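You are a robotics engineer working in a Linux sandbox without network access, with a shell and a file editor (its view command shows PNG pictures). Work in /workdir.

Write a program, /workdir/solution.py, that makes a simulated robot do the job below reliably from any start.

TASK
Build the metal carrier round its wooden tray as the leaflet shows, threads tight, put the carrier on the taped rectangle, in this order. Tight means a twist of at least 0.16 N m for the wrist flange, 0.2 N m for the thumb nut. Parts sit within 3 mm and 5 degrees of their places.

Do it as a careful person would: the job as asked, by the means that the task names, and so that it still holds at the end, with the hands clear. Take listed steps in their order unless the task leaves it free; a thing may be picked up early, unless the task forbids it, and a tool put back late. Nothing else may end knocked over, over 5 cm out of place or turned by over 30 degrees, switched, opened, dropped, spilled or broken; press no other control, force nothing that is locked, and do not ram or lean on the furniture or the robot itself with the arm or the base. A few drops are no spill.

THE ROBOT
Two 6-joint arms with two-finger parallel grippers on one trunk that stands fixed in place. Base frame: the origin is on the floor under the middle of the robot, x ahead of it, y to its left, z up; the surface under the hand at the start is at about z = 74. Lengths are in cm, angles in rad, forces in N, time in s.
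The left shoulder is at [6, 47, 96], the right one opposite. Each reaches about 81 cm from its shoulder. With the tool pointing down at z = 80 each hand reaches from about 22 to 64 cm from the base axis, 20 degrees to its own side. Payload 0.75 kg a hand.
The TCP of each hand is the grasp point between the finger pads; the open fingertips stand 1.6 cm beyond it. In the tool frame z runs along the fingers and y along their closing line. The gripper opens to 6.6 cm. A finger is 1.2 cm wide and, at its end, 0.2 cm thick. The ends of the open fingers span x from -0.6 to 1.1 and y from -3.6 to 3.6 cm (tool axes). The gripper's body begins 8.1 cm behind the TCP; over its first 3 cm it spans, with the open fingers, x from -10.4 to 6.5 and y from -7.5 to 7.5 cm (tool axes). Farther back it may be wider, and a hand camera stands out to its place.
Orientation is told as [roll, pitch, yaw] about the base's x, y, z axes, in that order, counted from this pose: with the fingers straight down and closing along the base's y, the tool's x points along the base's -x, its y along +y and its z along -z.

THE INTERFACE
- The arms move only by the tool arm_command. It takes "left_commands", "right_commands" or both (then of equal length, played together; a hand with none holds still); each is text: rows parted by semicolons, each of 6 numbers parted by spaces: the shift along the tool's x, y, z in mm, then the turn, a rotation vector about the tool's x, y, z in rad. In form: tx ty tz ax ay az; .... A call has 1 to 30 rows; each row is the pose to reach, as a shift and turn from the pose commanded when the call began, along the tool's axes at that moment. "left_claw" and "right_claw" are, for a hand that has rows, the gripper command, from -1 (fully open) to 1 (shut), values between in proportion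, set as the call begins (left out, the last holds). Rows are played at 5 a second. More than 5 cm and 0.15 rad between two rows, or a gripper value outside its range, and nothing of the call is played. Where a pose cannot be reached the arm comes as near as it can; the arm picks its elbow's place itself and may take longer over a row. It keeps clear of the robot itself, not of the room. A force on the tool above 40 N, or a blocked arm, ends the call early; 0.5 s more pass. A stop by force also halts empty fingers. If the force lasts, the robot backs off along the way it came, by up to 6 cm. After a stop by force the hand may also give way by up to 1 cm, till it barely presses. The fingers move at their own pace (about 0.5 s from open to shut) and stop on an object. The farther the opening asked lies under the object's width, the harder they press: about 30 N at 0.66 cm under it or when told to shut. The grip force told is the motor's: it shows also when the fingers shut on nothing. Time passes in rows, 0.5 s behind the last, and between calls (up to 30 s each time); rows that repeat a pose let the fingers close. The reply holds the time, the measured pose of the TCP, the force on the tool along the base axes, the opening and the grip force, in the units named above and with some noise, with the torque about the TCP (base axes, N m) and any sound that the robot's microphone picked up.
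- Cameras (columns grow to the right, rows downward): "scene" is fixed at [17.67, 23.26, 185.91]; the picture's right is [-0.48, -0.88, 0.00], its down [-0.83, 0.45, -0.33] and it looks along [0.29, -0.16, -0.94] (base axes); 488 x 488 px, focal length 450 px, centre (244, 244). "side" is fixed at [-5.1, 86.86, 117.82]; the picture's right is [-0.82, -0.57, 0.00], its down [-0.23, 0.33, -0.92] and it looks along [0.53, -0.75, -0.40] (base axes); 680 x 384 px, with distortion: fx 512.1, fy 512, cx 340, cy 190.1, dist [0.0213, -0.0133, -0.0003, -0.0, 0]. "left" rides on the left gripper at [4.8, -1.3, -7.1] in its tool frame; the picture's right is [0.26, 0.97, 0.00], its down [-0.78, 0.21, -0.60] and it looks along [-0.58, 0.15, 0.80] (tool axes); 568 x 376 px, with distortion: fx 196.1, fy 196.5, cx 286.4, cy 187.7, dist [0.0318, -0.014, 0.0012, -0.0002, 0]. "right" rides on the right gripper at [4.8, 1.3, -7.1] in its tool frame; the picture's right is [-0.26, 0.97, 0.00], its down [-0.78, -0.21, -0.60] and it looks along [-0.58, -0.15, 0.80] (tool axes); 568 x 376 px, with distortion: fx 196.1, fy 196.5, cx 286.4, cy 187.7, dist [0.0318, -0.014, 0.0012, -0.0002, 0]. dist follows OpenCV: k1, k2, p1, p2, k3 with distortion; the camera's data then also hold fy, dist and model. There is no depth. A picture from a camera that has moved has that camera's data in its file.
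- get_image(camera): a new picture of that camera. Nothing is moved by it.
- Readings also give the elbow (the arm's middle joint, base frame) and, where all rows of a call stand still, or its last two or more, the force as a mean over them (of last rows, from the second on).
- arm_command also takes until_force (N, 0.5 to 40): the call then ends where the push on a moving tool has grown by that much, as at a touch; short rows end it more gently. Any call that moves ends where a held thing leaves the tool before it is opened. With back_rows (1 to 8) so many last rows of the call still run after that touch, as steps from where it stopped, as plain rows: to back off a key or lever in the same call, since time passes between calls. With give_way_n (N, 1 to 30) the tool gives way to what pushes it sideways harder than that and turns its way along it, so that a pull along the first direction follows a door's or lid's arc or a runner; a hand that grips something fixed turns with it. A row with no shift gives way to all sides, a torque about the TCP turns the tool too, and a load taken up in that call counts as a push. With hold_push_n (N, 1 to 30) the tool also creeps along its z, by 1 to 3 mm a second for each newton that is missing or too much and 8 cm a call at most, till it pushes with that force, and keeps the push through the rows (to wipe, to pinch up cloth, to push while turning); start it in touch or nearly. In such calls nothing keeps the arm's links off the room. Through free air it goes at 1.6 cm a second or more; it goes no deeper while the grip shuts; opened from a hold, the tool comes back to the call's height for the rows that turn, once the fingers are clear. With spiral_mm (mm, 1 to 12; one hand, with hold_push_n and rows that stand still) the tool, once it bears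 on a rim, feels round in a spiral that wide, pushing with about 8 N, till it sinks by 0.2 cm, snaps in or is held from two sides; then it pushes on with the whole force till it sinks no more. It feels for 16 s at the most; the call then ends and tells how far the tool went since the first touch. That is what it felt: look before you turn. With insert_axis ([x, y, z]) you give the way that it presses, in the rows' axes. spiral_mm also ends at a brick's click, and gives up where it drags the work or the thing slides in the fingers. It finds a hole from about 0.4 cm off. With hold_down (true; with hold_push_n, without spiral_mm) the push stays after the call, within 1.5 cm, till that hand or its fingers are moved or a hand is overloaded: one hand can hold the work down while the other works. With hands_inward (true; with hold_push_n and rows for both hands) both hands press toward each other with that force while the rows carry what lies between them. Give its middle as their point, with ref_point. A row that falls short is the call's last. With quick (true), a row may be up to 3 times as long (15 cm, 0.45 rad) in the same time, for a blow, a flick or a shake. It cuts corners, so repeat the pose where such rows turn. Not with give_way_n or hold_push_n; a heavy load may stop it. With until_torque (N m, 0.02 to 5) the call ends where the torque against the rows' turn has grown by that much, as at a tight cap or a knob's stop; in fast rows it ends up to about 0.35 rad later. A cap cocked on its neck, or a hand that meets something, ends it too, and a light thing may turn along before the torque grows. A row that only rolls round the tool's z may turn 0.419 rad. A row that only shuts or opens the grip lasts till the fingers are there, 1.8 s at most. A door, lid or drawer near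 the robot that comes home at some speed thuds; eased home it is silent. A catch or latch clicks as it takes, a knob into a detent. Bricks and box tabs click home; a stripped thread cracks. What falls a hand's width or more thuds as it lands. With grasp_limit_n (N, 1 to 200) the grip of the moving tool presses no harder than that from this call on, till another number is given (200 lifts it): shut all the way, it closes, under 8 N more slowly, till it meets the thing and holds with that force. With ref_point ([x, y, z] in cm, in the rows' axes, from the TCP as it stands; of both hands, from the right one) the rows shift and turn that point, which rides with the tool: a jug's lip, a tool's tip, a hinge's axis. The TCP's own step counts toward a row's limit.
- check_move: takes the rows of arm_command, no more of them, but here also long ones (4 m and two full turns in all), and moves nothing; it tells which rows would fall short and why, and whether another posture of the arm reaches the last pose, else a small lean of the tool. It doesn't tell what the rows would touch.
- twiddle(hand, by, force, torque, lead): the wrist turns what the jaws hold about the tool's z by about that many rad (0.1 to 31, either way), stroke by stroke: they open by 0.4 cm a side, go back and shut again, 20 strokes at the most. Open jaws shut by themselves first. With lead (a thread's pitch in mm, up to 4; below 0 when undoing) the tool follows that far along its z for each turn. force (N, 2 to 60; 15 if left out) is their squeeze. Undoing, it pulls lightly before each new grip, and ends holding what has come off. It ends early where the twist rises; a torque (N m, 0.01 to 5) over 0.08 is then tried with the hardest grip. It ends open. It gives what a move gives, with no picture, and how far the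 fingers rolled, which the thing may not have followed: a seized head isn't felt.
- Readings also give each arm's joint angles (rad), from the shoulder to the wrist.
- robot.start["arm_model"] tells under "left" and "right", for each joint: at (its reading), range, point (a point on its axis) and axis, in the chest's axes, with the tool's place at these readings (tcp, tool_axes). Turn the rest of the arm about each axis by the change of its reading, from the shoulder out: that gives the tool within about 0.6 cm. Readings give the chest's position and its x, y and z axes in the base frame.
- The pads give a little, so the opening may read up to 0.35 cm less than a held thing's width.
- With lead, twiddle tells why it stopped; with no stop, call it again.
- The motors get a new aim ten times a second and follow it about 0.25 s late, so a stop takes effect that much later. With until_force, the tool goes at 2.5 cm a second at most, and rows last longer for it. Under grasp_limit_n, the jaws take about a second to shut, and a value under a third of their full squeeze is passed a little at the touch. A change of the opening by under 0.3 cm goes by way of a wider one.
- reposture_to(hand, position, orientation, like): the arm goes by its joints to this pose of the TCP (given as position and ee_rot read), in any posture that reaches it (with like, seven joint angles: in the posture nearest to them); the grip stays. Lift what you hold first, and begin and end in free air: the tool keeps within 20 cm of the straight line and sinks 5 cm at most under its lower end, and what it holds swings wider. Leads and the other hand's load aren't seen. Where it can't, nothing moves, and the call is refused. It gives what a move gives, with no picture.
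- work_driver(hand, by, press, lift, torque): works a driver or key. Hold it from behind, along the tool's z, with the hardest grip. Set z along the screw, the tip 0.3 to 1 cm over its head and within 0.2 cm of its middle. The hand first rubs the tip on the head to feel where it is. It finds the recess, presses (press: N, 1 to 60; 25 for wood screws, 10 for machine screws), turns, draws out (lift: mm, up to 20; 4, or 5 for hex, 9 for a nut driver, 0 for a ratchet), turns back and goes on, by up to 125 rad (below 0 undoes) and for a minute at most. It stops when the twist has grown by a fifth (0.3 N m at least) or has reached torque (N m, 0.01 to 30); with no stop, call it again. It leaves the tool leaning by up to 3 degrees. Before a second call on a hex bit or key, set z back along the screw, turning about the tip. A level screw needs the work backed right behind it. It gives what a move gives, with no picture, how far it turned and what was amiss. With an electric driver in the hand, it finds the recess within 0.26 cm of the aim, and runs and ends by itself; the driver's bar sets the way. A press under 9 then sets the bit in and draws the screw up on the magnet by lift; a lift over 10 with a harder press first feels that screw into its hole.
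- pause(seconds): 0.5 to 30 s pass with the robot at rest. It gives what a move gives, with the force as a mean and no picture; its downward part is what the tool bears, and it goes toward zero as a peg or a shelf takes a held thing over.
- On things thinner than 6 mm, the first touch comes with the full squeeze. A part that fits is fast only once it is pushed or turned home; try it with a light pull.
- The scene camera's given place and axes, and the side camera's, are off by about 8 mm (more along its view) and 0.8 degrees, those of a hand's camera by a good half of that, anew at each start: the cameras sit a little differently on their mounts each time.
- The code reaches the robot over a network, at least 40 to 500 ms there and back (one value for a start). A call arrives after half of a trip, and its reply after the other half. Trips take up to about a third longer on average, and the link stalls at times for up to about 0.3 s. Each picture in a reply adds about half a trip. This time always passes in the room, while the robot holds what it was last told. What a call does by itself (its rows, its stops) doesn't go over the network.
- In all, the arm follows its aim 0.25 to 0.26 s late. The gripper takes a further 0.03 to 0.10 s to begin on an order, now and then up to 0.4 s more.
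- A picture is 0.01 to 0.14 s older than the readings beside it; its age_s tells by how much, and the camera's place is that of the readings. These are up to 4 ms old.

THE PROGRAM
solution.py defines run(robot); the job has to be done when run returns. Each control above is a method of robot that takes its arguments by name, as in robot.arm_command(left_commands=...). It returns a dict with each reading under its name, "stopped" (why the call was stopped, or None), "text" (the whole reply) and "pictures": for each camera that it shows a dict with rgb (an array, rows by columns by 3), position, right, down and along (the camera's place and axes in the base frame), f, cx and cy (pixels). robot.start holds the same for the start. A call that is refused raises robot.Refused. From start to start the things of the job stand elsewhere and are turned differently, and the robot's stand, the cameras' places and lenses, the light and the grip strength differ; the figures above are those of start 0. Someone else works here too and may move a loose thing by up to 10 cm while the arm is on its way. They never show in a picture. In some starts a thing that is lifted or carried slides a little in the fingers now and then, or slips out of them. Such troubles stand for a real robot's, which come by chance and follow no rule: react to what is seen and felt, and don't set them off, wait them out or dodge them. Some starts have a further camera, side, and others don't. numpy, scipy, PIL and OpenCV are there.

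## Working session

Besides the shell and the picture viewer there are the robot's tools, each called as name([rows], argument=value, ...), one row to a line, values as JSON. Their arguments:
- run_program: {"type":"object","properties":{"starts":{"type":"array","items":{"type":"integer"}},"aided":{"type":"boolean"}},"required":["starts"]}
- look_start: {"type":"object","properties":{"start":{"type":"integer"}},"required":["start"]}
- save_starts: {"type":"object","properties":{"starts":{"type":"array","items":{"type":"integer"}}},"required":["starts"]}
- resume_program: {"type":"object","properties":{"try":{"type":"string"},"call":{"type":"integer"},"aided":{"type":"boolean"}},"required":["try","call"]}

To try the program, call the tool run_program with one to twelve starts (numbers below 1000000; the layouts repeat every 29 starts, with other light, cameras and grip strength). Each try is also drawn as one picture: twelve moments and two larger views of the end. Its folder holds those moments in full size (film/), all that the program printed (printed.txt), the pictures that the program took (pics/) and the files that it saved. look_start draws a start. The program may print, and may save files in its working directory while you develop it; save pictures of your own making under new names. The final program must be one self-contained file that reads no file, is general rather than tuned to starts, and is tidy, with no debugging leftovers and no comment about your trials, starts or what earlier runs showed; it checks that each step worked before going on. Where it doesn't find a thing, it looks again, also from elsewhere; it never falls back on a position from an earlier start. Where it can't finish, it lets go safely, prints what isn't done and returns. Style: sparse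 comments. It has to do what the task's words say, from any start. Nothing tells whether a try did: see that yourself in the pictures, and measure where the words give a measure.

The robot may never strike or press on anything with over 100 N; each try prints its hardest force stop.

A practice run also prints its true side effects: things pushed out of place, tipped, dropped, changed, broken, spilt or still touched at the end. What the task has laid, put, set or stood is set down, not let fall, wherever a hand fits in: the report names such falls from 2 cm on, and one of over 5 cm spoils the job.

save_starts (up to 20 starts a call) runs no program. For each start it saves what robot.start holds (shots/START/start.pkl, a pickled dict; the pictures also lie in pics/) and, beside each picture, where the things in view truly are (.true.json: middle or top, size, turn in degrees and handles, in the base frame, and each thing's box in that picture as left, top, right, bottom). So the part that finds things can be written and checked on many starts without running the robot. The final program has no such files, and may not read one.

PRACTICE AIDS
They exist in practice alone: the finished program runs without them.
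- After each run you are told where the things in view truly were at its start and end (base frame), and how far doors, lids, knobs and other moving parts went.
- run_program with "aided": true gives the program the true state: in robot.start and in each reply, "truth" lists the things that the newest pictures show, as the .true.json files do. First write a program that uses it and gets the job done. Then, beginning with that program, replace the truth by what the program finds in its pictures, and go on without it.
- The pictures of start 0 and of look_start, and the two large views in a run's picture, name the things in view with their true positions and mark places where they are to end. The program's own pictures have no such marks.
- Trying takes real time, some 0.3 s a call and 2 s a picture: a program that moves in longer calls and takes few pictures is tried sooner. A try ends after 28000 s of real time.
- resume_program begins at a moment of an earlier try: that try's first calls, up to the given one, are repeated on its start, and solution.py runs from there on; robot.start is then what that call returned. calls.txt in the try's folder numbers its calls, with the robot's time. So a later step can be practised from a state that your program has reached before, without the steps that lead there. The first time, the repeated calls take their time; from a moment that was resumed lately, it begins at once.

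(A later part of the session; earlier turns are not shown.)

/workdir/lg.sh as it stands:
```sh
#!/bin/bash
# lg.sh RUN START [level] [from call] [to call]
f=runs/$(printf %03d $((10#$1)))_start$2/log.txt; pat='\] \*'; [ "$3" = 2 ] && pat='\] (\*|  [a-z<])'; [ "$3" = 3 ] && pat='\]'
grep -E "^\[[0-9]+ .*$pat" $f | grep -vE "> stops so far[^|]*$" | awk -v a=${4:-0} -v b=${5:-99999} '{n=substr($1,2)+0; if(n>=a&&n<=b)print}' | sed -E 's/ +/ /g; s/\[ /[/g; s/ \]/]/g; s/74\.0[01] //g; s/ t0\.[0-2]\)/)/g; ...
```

View /workdir/runs/011_start33/film.png

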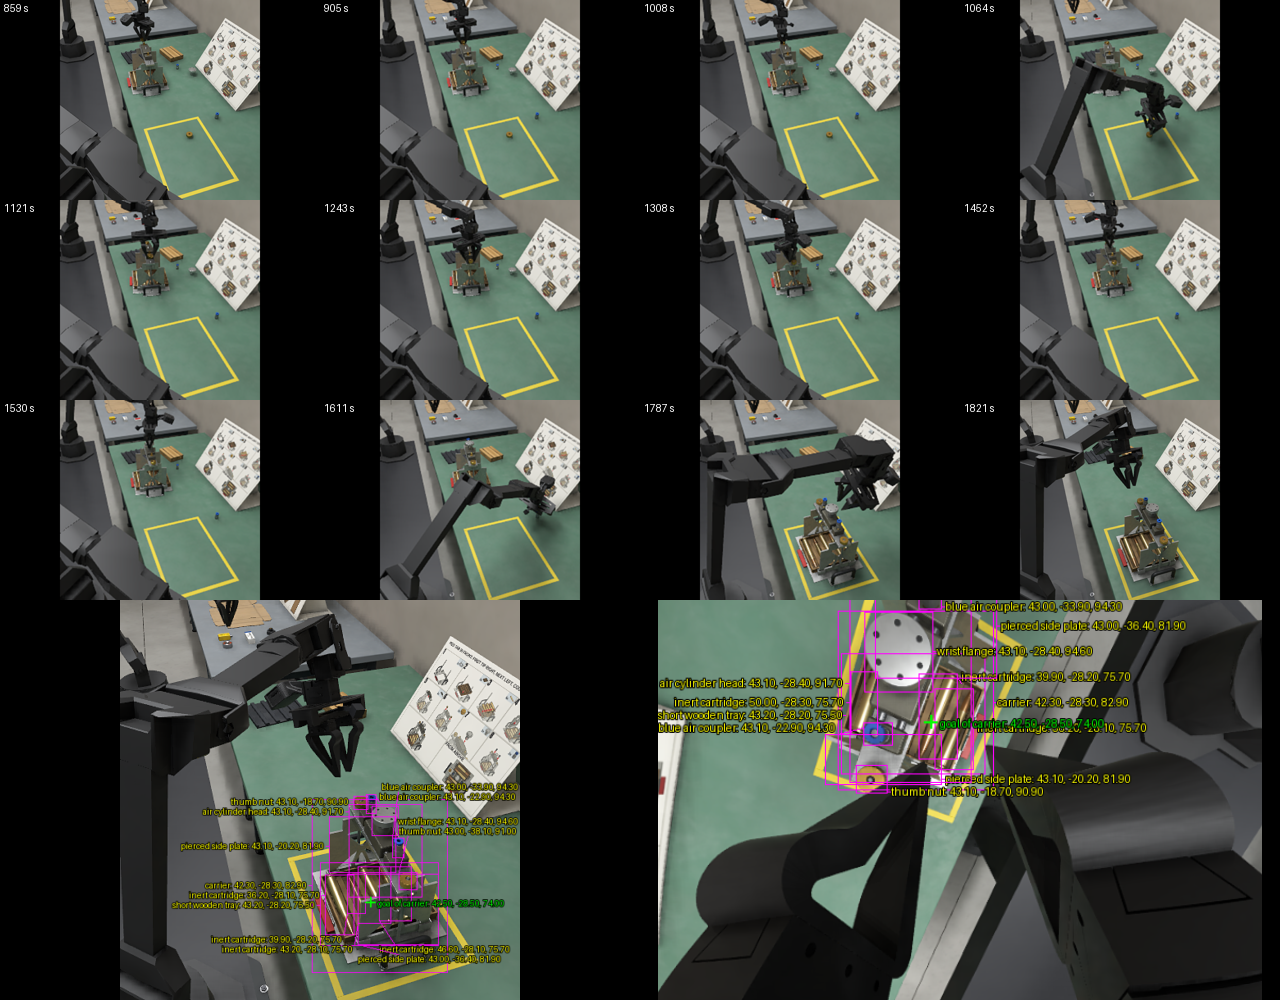

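```bash
cd /workdir && W=190 ./lg.sh 11 33 2 639 1100 | grep -vE "settle|\* shut|aligned" | sed -E 's/ p[0-9]+\]/]/; s/\|-?0\.[0-9] -?0\.[0-9] -?0\.[0-9]\]/]/' | cut -c1-150 | head -150
```

```text
[644 1144s] dipped [-0.05 0.13 1.54] w2.45 F[-10. 10. 1.] T[9.41 0.05 18.6] y169 t1
[645 1146s] lower False calls 1 [0.03 0.21 1.54|1.0 -0.3 0.0] w2.45 F[12. -13. 4.] T[9.49 0.16 18.6] y169 t2
[647 1148s] sight nut [0.18 0.27 2.95|1.5 -0.6 0.0] w2.45 F[-2. 3. -8.] T[9.58 0.28 20.] y169 t2
[653 1155s] dipped [0.05 0.07 1.53] w2.45 F[-12. 12. 1.] T[9.53 -0.04 18.5] y169 t0
[654 1157s] lower False calls 1 [0.04 0.06 1.53] w2.45 F[12. -13. 3.] T[9.53 -0.04 18.5] y169 t1
[656 1159s] sight nut [0.09 -0.01 2.81|1.2 -0.7 0.0] w2.45 F[-0. 0. -8.] T[9.51 0.06 19.9] y169 t2
[659 1163s] dipped [-0.06 -0.08 1.52] w2.45 F[-4. 4. 5.] T[9.45 -0.15 18.6] y168 t0
[660 1164s] lower False calls 1 [0.13 0.11 1.42] w2.45 F[11. -11. 1.] T[9.63 -0.02 18.4] y168 t1
[662 1166s] sight nut [0.13 0.07 2.76] w2.45 F[-1. 1. -8.] T[9.71 0.1 19.9] y168 t1
[666 1171s] dipped [-0.10 0.13 1.45] w2.45 F[-10. 10. -1.] T[9.51 0.06 18.5] y168 t0
[667 1173s] lower False calls 1 [-0.06 0.19 1.44] w2.45 F[13. -12. 3.] T[9.61 0.08 18.5] y168 t1
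[669 1175s] sight nut [0.14 0.13 2.93|1.0 -0.9 0.0] w2.45 F[-1. -1. -8.] T[9.59 0.18 20.] y168 t2
[676 1183s] dipped [0.01 0.05 1.51] w2.45 F[-4. 4. 5.] T[9.53 -0.04 18.5] y168 t0
[677 1185s] lower True calls 1 [0.18 0.07 0.87] w2.45 F[5. -4. 5.] T[9.73 -0. 17.9] y168 t1
[678 1185s] sight nut [0.31 -0.09 0.85] w2.45 F[5. -4. 5.] T[9.73 -0. 17.9] y168 t1
[682 1190s] * installed nut [0.31 -0.01 0.62] T[9.73 -0. 17.5] y168 t0
[689 1204s] * rolled True [0.09 0.01 0.33] w2.47 F[2. -3. -0.] M [0.23, 0.27, 0.02] spun 2.90 ff 11.1 T[9.65 -0.12 17.4] y-158 t0
[700 1224s] * rolled True [0.12 0.03 0.24] w2.46 F[2. -2. 1.] M [0.14, 0.29, 0.08] spun 2.89 ff 11.2 T[9.74 -0.1 17.3] y-127 t0
[707 1238s] * rolled True [0.07 0.02 0.14] w2.52 F[0. -0. 0.] M [0.13, 0.27, 0.12] spun 2.89 ff 11.0 T[9.74 -0.1 17.3] y-93 t0
[718 1258s] * rolled True [0.05 0.00 0.07] w2.46 F[-5. 5. 0.] M [-0.16, -0.29, 0.0] spun 2.90 ff 11.3 T[9.73 0.07 17.2] y-41 t0
[725 1272s] * rolled True [0.04 -0.01 0.03] w2.49 F[-2. 1. -1.] M [-0.05, 0.22, 0.09] spun 2.89 ff 11.0 T[9.63 0.05 17.1] y-8 t0
[735 1290s] * rolled True [0.04 0.00 -0.00] w2.50 F[0. 0. -0.] M [0.01, -0.16, 0.19] spun 2.89 ff 11.7 T[9.75 -0.03 17.] y29 t0
[742 1302s] <arm_command> stopped in row 9 (left hand): the held thing left the tool; the commanded pose is now the measured one
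[742 1302s] * rolled False [0.03 -0.02 -0.07] w0.01 F[-5. 6. -3.] M [-0.2, -0.28, -0.06] spun 0.17 ff 18.5 T[9.69 -0.08 17.] y9 t0
[743 1304s] * rest [0.03 -0.02 -0.07] w0.01 F[-1. 3. -7.] M [-0.24, -0.26, -0.02] spun 0.16 ff 18.7 T[9.69 -0.08 17.] y9 t0
[744 1305s] * hard [0.03 -0.02 -0.07] w0.01 F[4. -3. -4.] M [0.18, 0.28, -0.04] spun 0.16 ff 18.7 T[9.69 -0.08 17.] y9 t0
[745 1307s] * more 0 [0.03 -0.02 -0.07] w0.01 F[7. -7. -2.] M [0.19, 0.04, 0.02] spun 0.17 ff 18.8 T[9.69 -0.08 17.] y9 t0
[746 1308s] * more 1 [0.03 -0.02 -0.07] w0.01 F[7. -7. -3.] M [0.14, -0.03, 0.01] spun 0.18 ff 18.5 T[9.69 -0.08 17.] y9 t0
[747 1310s] * more 2 [0.03 -0.02 -0.07] w0.01 F[6. -5. -2.] M [0.26, 0.11, -0.04] spun 0.20 ff 19.6 T[9.69 -0.08 17.] y9 t0
[748 1312s] * more 3 [0.03 -0.02 -0.07] w0.01 F[6. -5. -1.] M [0.31, 0.18, 0.01] spun 0.21 ff 18.7 T[9.69 -0.08 17.] y9 t0
[749 1314s] * more 4 [0.03 -0.02 -0.07] w0.01 F[8. -7. -0.] M [0.28, 0.16, 0.03] spun 0.23 ff 18.9 T[9.69 -0.08 17.] y9 t0
[750 1315s] * more 5 [0.03 -0.02 -0.07] w0.01 F[12. -11. 0.] M [0.31, 0.2, 0.02] spun 0.24 ff 19.0 T[9.69 -0.08 17.] y9 t0
[751 1317s] * more 6 [0.03 -0.02 -0.07] w0.01 F[2. -2. -4.] M [-0.26, -0.23, 0.05] spun 0.25 ff 18.7 T[9.69 -0.08 17.] y9 t0
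[752 1319s] * more 7 [0.03 -0.02 -0.07] w0.01 F[-0. 1. -3.] M [-0.11, -0.07, 0.01] spun 0.27 ff 18.7 T[9.69 -0.08 17.] y9 t0
[753 1321s] * more 8 [0.03 -0.02 -0.07] w0.01 F[5. -4. -1.] M [0.17, 0.24, 0.05] spun 0.29 ff 18.7 T[9.69 -0.08 17.] y9 t0
[754 1322s] * more 9 [0.03 -0.02 -0.07] w0.01 F[-4. 4. -6.] M [-0.28, -0.18, 0.07] spun 0.30 ff 18.4 T[9.69 -0.08 17.] y9 t0
[755 1324s] * more 10 [0.03 -0.02 -0.07] w0.01 F[-1. -0. -2.] M [-0.07, 0.01, 0.06] spun 0.32 ff 19.0 T[9.69 -0.08 17.] y9 t0
[756 1326s] * more 11 [0.03 -0.02 -0.07] w0.01 F[5. -4. -1.] M [0.07, 0.13, 0.03] spun 0.33 ff 18.6 T[9.69 -0.08 17.] y9 t0
[757 1327s] * rest [0.03 -0.02 -0.07] w0.01 F[1. -0. -5.] M [0.03, -0.14, -0.04] spun 0.33 ff 19.4 T[9.69 -0.08 17.] y9 t0
[761 1332s] * done [0.09 0.29 0.97] w3.29 F[-0. 1. -8.] M [-0.3, -0.16, -0.04] spun 0.30 ff 0.1 T[9.68 -0.05 17.] y8 t0
[761 1332s] * STEP 8 the flange
[761 1332s] * take left flange (66.23 19.50 y-0.1) lean35 skew0 cost1.4
[776 1354s] taken w4.05 F[7. -4. -7.] inhand [-0.31 -0.02 0.19] T[-0.7 23.33 6.4] y142 t1
[785 1371s] * set_down flange (53.50 36.50 y-90.0) -> (53.66 36.22 73.82 y-90.2)
[785 1371s] * take left flange (53.66 36.22 73.82 y-90.2) lean0 skew0 cost0.0
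[794 1386s] taken w4.05 F[-2. 0. -7.] inhand [0.12 -0.02 0.09] T[-16.71 8.98 5.7] y53 t1
[796 1392s] sight flange [-0.57 -0.84 3.80|1.6 0.1 0.0] w4.05 F[14. -9. 2.] T[-0.71 -0.66 24.4] y-47 t0
[798 1394s] sight flange [0.11 -0.10 2.15|1.2 0.3 0.0] w4.05 F[-12. 7. -3.] T[-0.07 0.1 22.8] y-47 t1
[803 1401s] dipped [0.07 0.09 1.23] w4.05 F[-6. 2. 4.] T[0.12 0.21 21.8] y-46 t3
[804 1402s] lower False calls 1 [-0.03 0.06 1.19] w4.05 F[13. -9. 6.] T[0.03 0.11 21.8] y-47 t2
[806 1404s] sight flange [0.12 0.00 2.31|1.6 -0.7 -0.0] w4.05 F[-1. 1. -8.] T[-0.07 0.1 22.9] y-47 t2
[810 1409s] dipped [0.04 0.07 1.24] w4.05 F[-8. 6. 4.] T[0.13 0.11 21.8] y-47 t2
[811 1411s] lower False calls 1 [0.03 0.28 1.23|1.0 -0.7 -0.0] w4.05 F[-0. 2. 13.] T[0.11 0.31 21.8] y-46 t5
[813 1412s] sight flange [0.19 0.16 2.36|0.7 -1.2 -0.0] w4.00 F[1. -1. -7.] T[0.01 0.3 23.] y-46 t5
[822 1423s] dipped [-0.08 0.14 1.10] w3.98 F[-6. 3. 4.] T[0.02 0.21 21.7] y-46 t4
[823 1424s] lower True calls 1 [-0.07 0.12 0.62] w3.98 F[7. -3. 16.] T[0.03 0.11 21.2] y-46 t5
[824 1424s] sight flange [0.11 0.02 0.66] w3.98 F[7. -3. 16.] T[0.03 0.11 21.2] y-46 t5
[828 1429s] * installed flange [0.09 -0.22 0.39] T[-0.06 -0. 21.1] y-46 t0
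[838 1452s] * rolled True [-0.09 -0.18 0.42] w3.95 F[-8. 5. -4.] M [-0.03, -0.29, 0.07] spun 2.89 ff 11.5 T[-0.07 -0. 21.] y-3 t0
[849 1470s] * rolled True [-0.08 -0.15 0.36] w3.92 F[1. -3. -1.] M [0.19, -0.11, 0.06] spun 2.90 ff 11.5 T[-0.07 -0. 20.9] y30 t0
[856 1485s] * rolled True [-0.08 -0.06 0.27] w3.93 F[4. -3. 0.] M [0.18, 0.04, 0.09] spun 2.89 ff 10.8 T[0.03 0.01 20.8] y64 t0
[865 1502s] * rolled True [-0.07 0.00 0.17] w3.94 F[7. -4. 0.] M [0.25, 0.24, 0.07] spun 2.88 ff 11.0 T[0.01 0.01 20.7] y100 t0
[876 1518s] <arm_command> stopped in row 7 (left hand): the torque grew by the amount asked; the commanded pose is now the measured one
[876 1518s] * rolled False [-0.06 -0.02 0.04] w3.92 F[-5. 6. 1.] M [-0.13, -0.08, -0.28] spun -0.45 ff 11.7 T[0.01 0.01 20.6] y-34 t0
[877 1520s] * rest [-0.06 -0.02 0.04] w3.92 F[-2. 1. -5.] M [-0.04, -0.34, -0.18] spun -0.46 ff 11.7 T[0.01 0.01 20.6] y-34 t0
[878 1521s] * hard [-0.06 -0.02 0.04] w3.90 F[1. -1. -7.] M [0.01, -0.23, -0.18] spun -0.46 ff 23.7 T[0.01 0.01 20.6] y-34 t0
[879 1523s] * more 0 [-0.06 -0.02 0.04] w3.90 F[8. -7. -0.] M [0.29, 0.31, -0.13] spun -0.46 ff 23.8 T[0.01 0.01 20.6] y-34 t0
[880 1524s] * more 1 [-0.06 -0.02 0.04] w3.90 F[2. -1. -8.] M [0.01, -0.27, 0.12] spun -0.45 ff 23.5 T[0.01 0.01 20.6] y-34 t0
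[881 1526s] * more 2 [-0.06 -0.02 0.04] w3.90 F[-3. 1. -7.] M [-0.02, -0.3, 0.26] spun -0.44 ff 23.3 T[0.01 0.01 20.6] y-35 t0
[882 1528s] * more 3 [-0.06 -0.02 0.04] w3.90 F[7. -6. 0.] M [0.36, 0.3, 0.26] spun -0.44 ff 23.4 T[0.01 0.01 20.6] y-35 t0
[883 1530s] * more 4 [-0.06 -0.02 0.04] w3.90 F[7. -4. 0.] M [0.25, 0.3, 0.28] spun -0.42 ff 23.4 T[0.01 0.01 20.6] y-36 t0
[884 1531s] * more 5 [-0.06 -0.02 0.04] w3.90 F[8. -6. 0.] M [0.31, 0.33, 0.3] spun -0.41 ff 23.5 T[0.01 0.01 20.6] y-36 t0
[885 1533s] * more 6 [-0.06 -0.02 0.04] w3.90 F[-8. 4. -12.] M [-0.08, -0.35, 0.25] spun -0.39 ff 23.6 T[-0.09 -0.01 20.6] y-38 t0
[886 1535s] * more 7 [-0.06 -0.02 0.04] w3.90 F[2. -3. -3.] M [0.2, 0.31, 0.34] spun -0.37 ff 23.0 T[-0.09 -0.01 20.6] y-38 t0
[887 1536s] * rest [-0.06 -0.02 0.04] w3.90 F[-1. -0. -3.] M [0.03, -0.09, -0.24] spun -0.37 ff 23.5 T[-0.09 -0.01 20.6] y-38 t0
[891 1541s] * done [-0.02 0.06 -0.02] w5.20 F[-1. 1. -8.] M [-0.28, -0.26, -0.02] spun -0.41 ff 0.0 T[-0.09 -0.01 20.6] y-38 t0
[891 1541s] * STEP 9 the couplers
[891 1541s] * take left coupler (60.76 27.60 y0.1) lean0 skew0 cost4.2
[905 1561s] taken w1.47 F[4. -2. -6.] inhand [-0.02 -0.02 -0.07] T[-9.56 17.27 6.] y-132 t1
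[907 1568s] sight coupler [-0.14 0.34 3.69] w1.47 F[14. -7. 3.] T[-5.67 0.32 23.9] y73 t1
[909 1570s] sight coupler [0.15 0.07 2.12] w1.47 F[3. -2. 5.] T[-5.33 0.06 22.3] y73 t1
[914 1576s] dipped [-0.06 0.10 0.82] w1.47 F[-0. -0. 5.] T[-5.54 0.13 21.] y75 t1
[915 1578s] lower True calls 1 [-0.05 0.04 0.08] w1.46 F[10. -6. 3.] T[-5.53 0.03 20.3] y74 t1
[916 1578s] sight coupler [0.03 0.05 0.07] w1.46 F[10. -6. 3.] T[-5.53 0.03 20.3] y74 t1
[917 1579s] <arm_command> heard: snap
[917 1579s] * pushed 5 [-0.05 0.03 -0.04] w1.46 F[-0. 1. 13.] M [0.13, 0.27, -0.05] spun 0.02 ff 23.7 T[-5.53 0.03 20.1] y75 t0
[918 1580s] * pushed 10 [-0.07 0.02 -0.37] w1.44 F[6. -2. 17.] M [0.05, 0.36, -0.12] spun 0.02 ff 24.1 T[-5.53 0.03 20.1] y80 t0
[919 1581s] * pushed 15 [-0.07 0.05 -0.45] w1.44 F[4. -2. 27.] M [0.09, 0.37, -0.04] spun 0.01 ff 24.4 T[-5.53 0.03 20.1] y82 t0
[920 1582s] <arm_command> heard: pop | stops so far: 1, the hardest at 40 N | stopped in row 2 (left hand): the force on the tool passed its limit at 
[920 1582s] * pushed 20 [-0.04 0.03 -0.46] w1.44 F[-2. 0. 3.] M [-0.06, -0.22, 0.0] spun 0.02 ff 24.5 T[-5.53 0.03 20.1] y83 t0
[921 1583s] * pushed 26 [-0.08 0.05 -0.46] w1.43 F[-7. 1. 30.] M [-0.07, 0.06, 0.07] spun 0.02 ff 23.7 T[-5.53 0.03 20.1] y83 t0
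[922 1585s] * rest [-0.05 0.08 -0.30] w1.43 F[-5. 4. -8.] M [-0.15, -0.28, 0.02] spun 0.02 ff 24.1 T[-5.54 0.13 20.3] y83 t0
[923 1586s] * pulled [-0.02 0.15 1.09|1.8 -0.5 -0.0] w1.43 F[3. -1. -4.] M [0.04, 0.21, 0.06] spun 0.02 ff 24.5 T[-5.54 0.13 21.7] y83 t2
[927 1591s] * installed coupler [-0.05 -0.14 0.81|1.8 -0.5 0.0] T[-5.53 0.03 20.3] y89 t0
[927 1591s] * take right coupler (62.44 -16.00 y-0.0) lean-30 skew0 cost0.9
[940 1614s] taken w1.36 F[7. 4. -6.] inhand [0.04 -0.03 -0.14] T[33.56 24.68 6.] y-5 t0
[948 1627s] * set_down coupler (35.50 4.50 y60.0) -> (35.87 4.30 73.93 y59.7)
[948 1627s] * take left coupler (35.87 4.30 73.93 y59.7) lean0 skew0 cost0.0
[966 1658s] taken w1.42 F[-1. 2. -7.] inhand [-0.01 -0.01 0.08] T[16.92 -4.77 5.8] y47 t1
[968 1663s] sight coupler [0.01 0.43 3.81|2.3 0.0 -0.0] w1.42 F[14. -13. 2.] T[5.39 0.57 24.] y56 t1
[970 1665s] sight coupler [0.10 0.09 2.12|1.2 0.0 -0.0] w1.42 F[1. -2. 4.] T[5.42 0.27 22.4] y56 t1
[975 1671s] dipped [-0.03 0.07 0.93] w1.42 F[-12. 9. 1.] T[5.53 0.18 21.2] y55 t2
[976 1673s] lower True calls 1 [-0.08 -0.00 0.37] w1.42 F[2. -1. 7.] T[5.45 0.07 20.6] y55 t2
[977 1673s] sight coupler [0.09 -0.08 0.37] w1.42 F[2. -1. 7.] T[5.45 0.07 20.6] y55 t2
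[978 1674s] <arm_command> heard: snap | stops so far: 1, the hardest at 40 N
[978 1674s] * pushed 5 [-0.12 -0.10 -0.06] w1.42 F[7. -6. 15.] M [0.2, 0.26, -0.01] spun 1.96 ff 23.9 T[5.46 -0.03 20.2] y55 t0
[979 1675s] * pushed 10 [-0.13 -0.11 -0.40] w1.42 F[10. -9. 18.] M [0.2, -0.05, 0.01] spun 1.96 ff 23.8 T[5.46 -0.03 20.2] y54 t0
[980 1676s] * pushed 15 [-0.09 -0.10 -0.85] w1.47 F[9. -8. 25.] M [0.24, -0.06, -0.01] spun 1.96 ff 24.0 T[5.46 -0.03 20.1] y54 t0
[981 1677s] * pushed 20 [-0.10 -0.07 -0.87] w1.47 F[4. -4. 35.] M [0.14, -0.24, 0.05] spun 1.96 ff 24.1 T[5.46 -0.03 20.1] y54 t0
[982 1678s] <arm_command> stops so far: 2, the hardest at 40 N | stopped in row 2 (left hand): the force on the tool passed its limit at 40 N (the rea
[982 1678s] * pushed 26 [-0.06 -0.10 -0.85] w1.47 F[-7. 5. -2.] M [-0.12, -0.32, 0.06] spun 1.96 ff 23.9 T[5.46 -0.03 20.1] y54 t0
[983 1679s] * rest [-0.05 -0.12 -0.83] w1.46 F[-6. 6. -12.] M [-0.3, -0.17, 0.08] spun 1.96 ff 23.9 T[5.46 -0.03 20.2] y54 t0
[984 1681s] * pulled [-0.07 -0.13 -0.82] w1.46 F[12. -10. -13.] M [0.13, 0.3, 0.01] spun 1.95 ff 24.3 T[5.46 -0.03 20.2] y54 t0
[988 1686s] * TROUBLE the coupler does not sit right install<persist
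[988 1686s] * take left coupler (41.83 14.88 92.05 y-97.7 t1.0) lean0 skew0 cost0.1
[1001 1703s] <arm_command> heard: pop | stops so far: 2, the hardest at 40 N
[1002 1703s] taken w1.47 F[-1. 2. -8.] inhand [0.25 -0.04 -0.21] T[5.47 -0.13 24.4] y54 t1
[1005 1711s] sight coupler [0.10 -0.02 3.99|-0.2 -1.1 -0.0] w1.47 F[-1. 0. 0.] T[5.66 -0.01 24.2] y-51 t1
[1007 1714s] sight coupler [0.04 -0.24 2.00] w1.47 F[5. -3. 5.] T[5.58 -0.22 22.2] y-51 t0
[1010 1718s] dipped [0.02 0.07 0.92] w1.47 F[-4. 4. 2.] T[5.66 -0.01 21.1] y-51 t1
[1011 1719s] lower True calls 1 [-0.01 -0.00 0.40] w1.47 F[5. -3. 5.] T[5.57 -0.12 20.6] y-51 t1
[1012 1719s] sight coupler [0.02 -0.15 0.41] w1.47 F[5. -3. 5.] T[5.57 -0.12 20.6] y-51 t1
[1013 1721s] <arm_command> heard: snap | stops so far: 2, the hardest at 40 N
[1013 1721s] * pushed 5 [-0.07 0.05 0.01] w1.47 F[8. -6. 11.] M [0.02, 0.3, 0.02] spun -2.22 ff 24.6 T[5.57 -0.12 20.2] y-51 t0
[1014 1722s] * pushed 10 [-0.07 0.06 -0.10] w1.47 F[4. -4. 18.] M [0.18, 0.28, 0.01] spun -2.22 ff 23.7 T[5.57 -0.12 20.2] y-51 t0
[1015 1723s] <arm_command> heard: pop | stops so far: 2, the hardest at 40 N
[1015 1723s] * pushed 15 [-0.08 0.08 -0.53] w1.48 F[4. -4. 26.] M [-0.01, 0.39, 0.0] spun -2.22 ff 24.4 T[5.57 -0.12 20.1] y-52 t0
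[1016 1724s] * pushed 20 [-0.08 0.09 -0.53] w1.48 F[-6. 5. 30.] M [-0.11, 0.28, 0.01] spun -2.22 ff 24.0 T[5.57 -0.12 20.1] y-52 t0
[1017 1725s] * pushed 26 [-0.09 0.11 -0.54] w1.48 F[-3. 2. 38.] M [-0.12, 0.47, 0.02] spun -2.22 ff 23.7 T[5.56 -0.02 20.1] y-52 t0
[1018 1726s] * rest [-0.05 0.07 -0.50] w1.47 F[-6. 4. -7.] M [-0.3, -0.18, 0.02] spun -2.22 ff 24.4 T[5.56 -0.02 20.2] y-52 t0
[1019 1728s] * pulled [0.01 0.13 0.64|1.5 -1.0 -0.0] w1.46 F[9. -8. -1.] M [0.13, 0.28, -0.01] spun -2.22 ff 24.1 T[5.56 -0.02 21.3] y-52 t2
[1023 1733s] * installed coupler [0.15 0.04 0.51|1.5 -0.9 0.0] T[5.56 -0.02 20.3] y-53 t0
[1023 1733s] * STEP 10 the carrier onto the rectangle
[1050 1784s] * drag (42.88 20.43 y-97.3) for (42.97 -28.65 y-90.5) -> (42.63 -28.64 74.08 y-89.5) [([42.1, -28.5, 82.9], -89.0)]
[1075 1817s] * drag (42.56 -28.69 74.02 y-89.8) for (42.93 -28.68 y-90.7) -> (43.01 -28.55 y-90.7) [([42.3, -28.3, 82.9], -90.0)]
```

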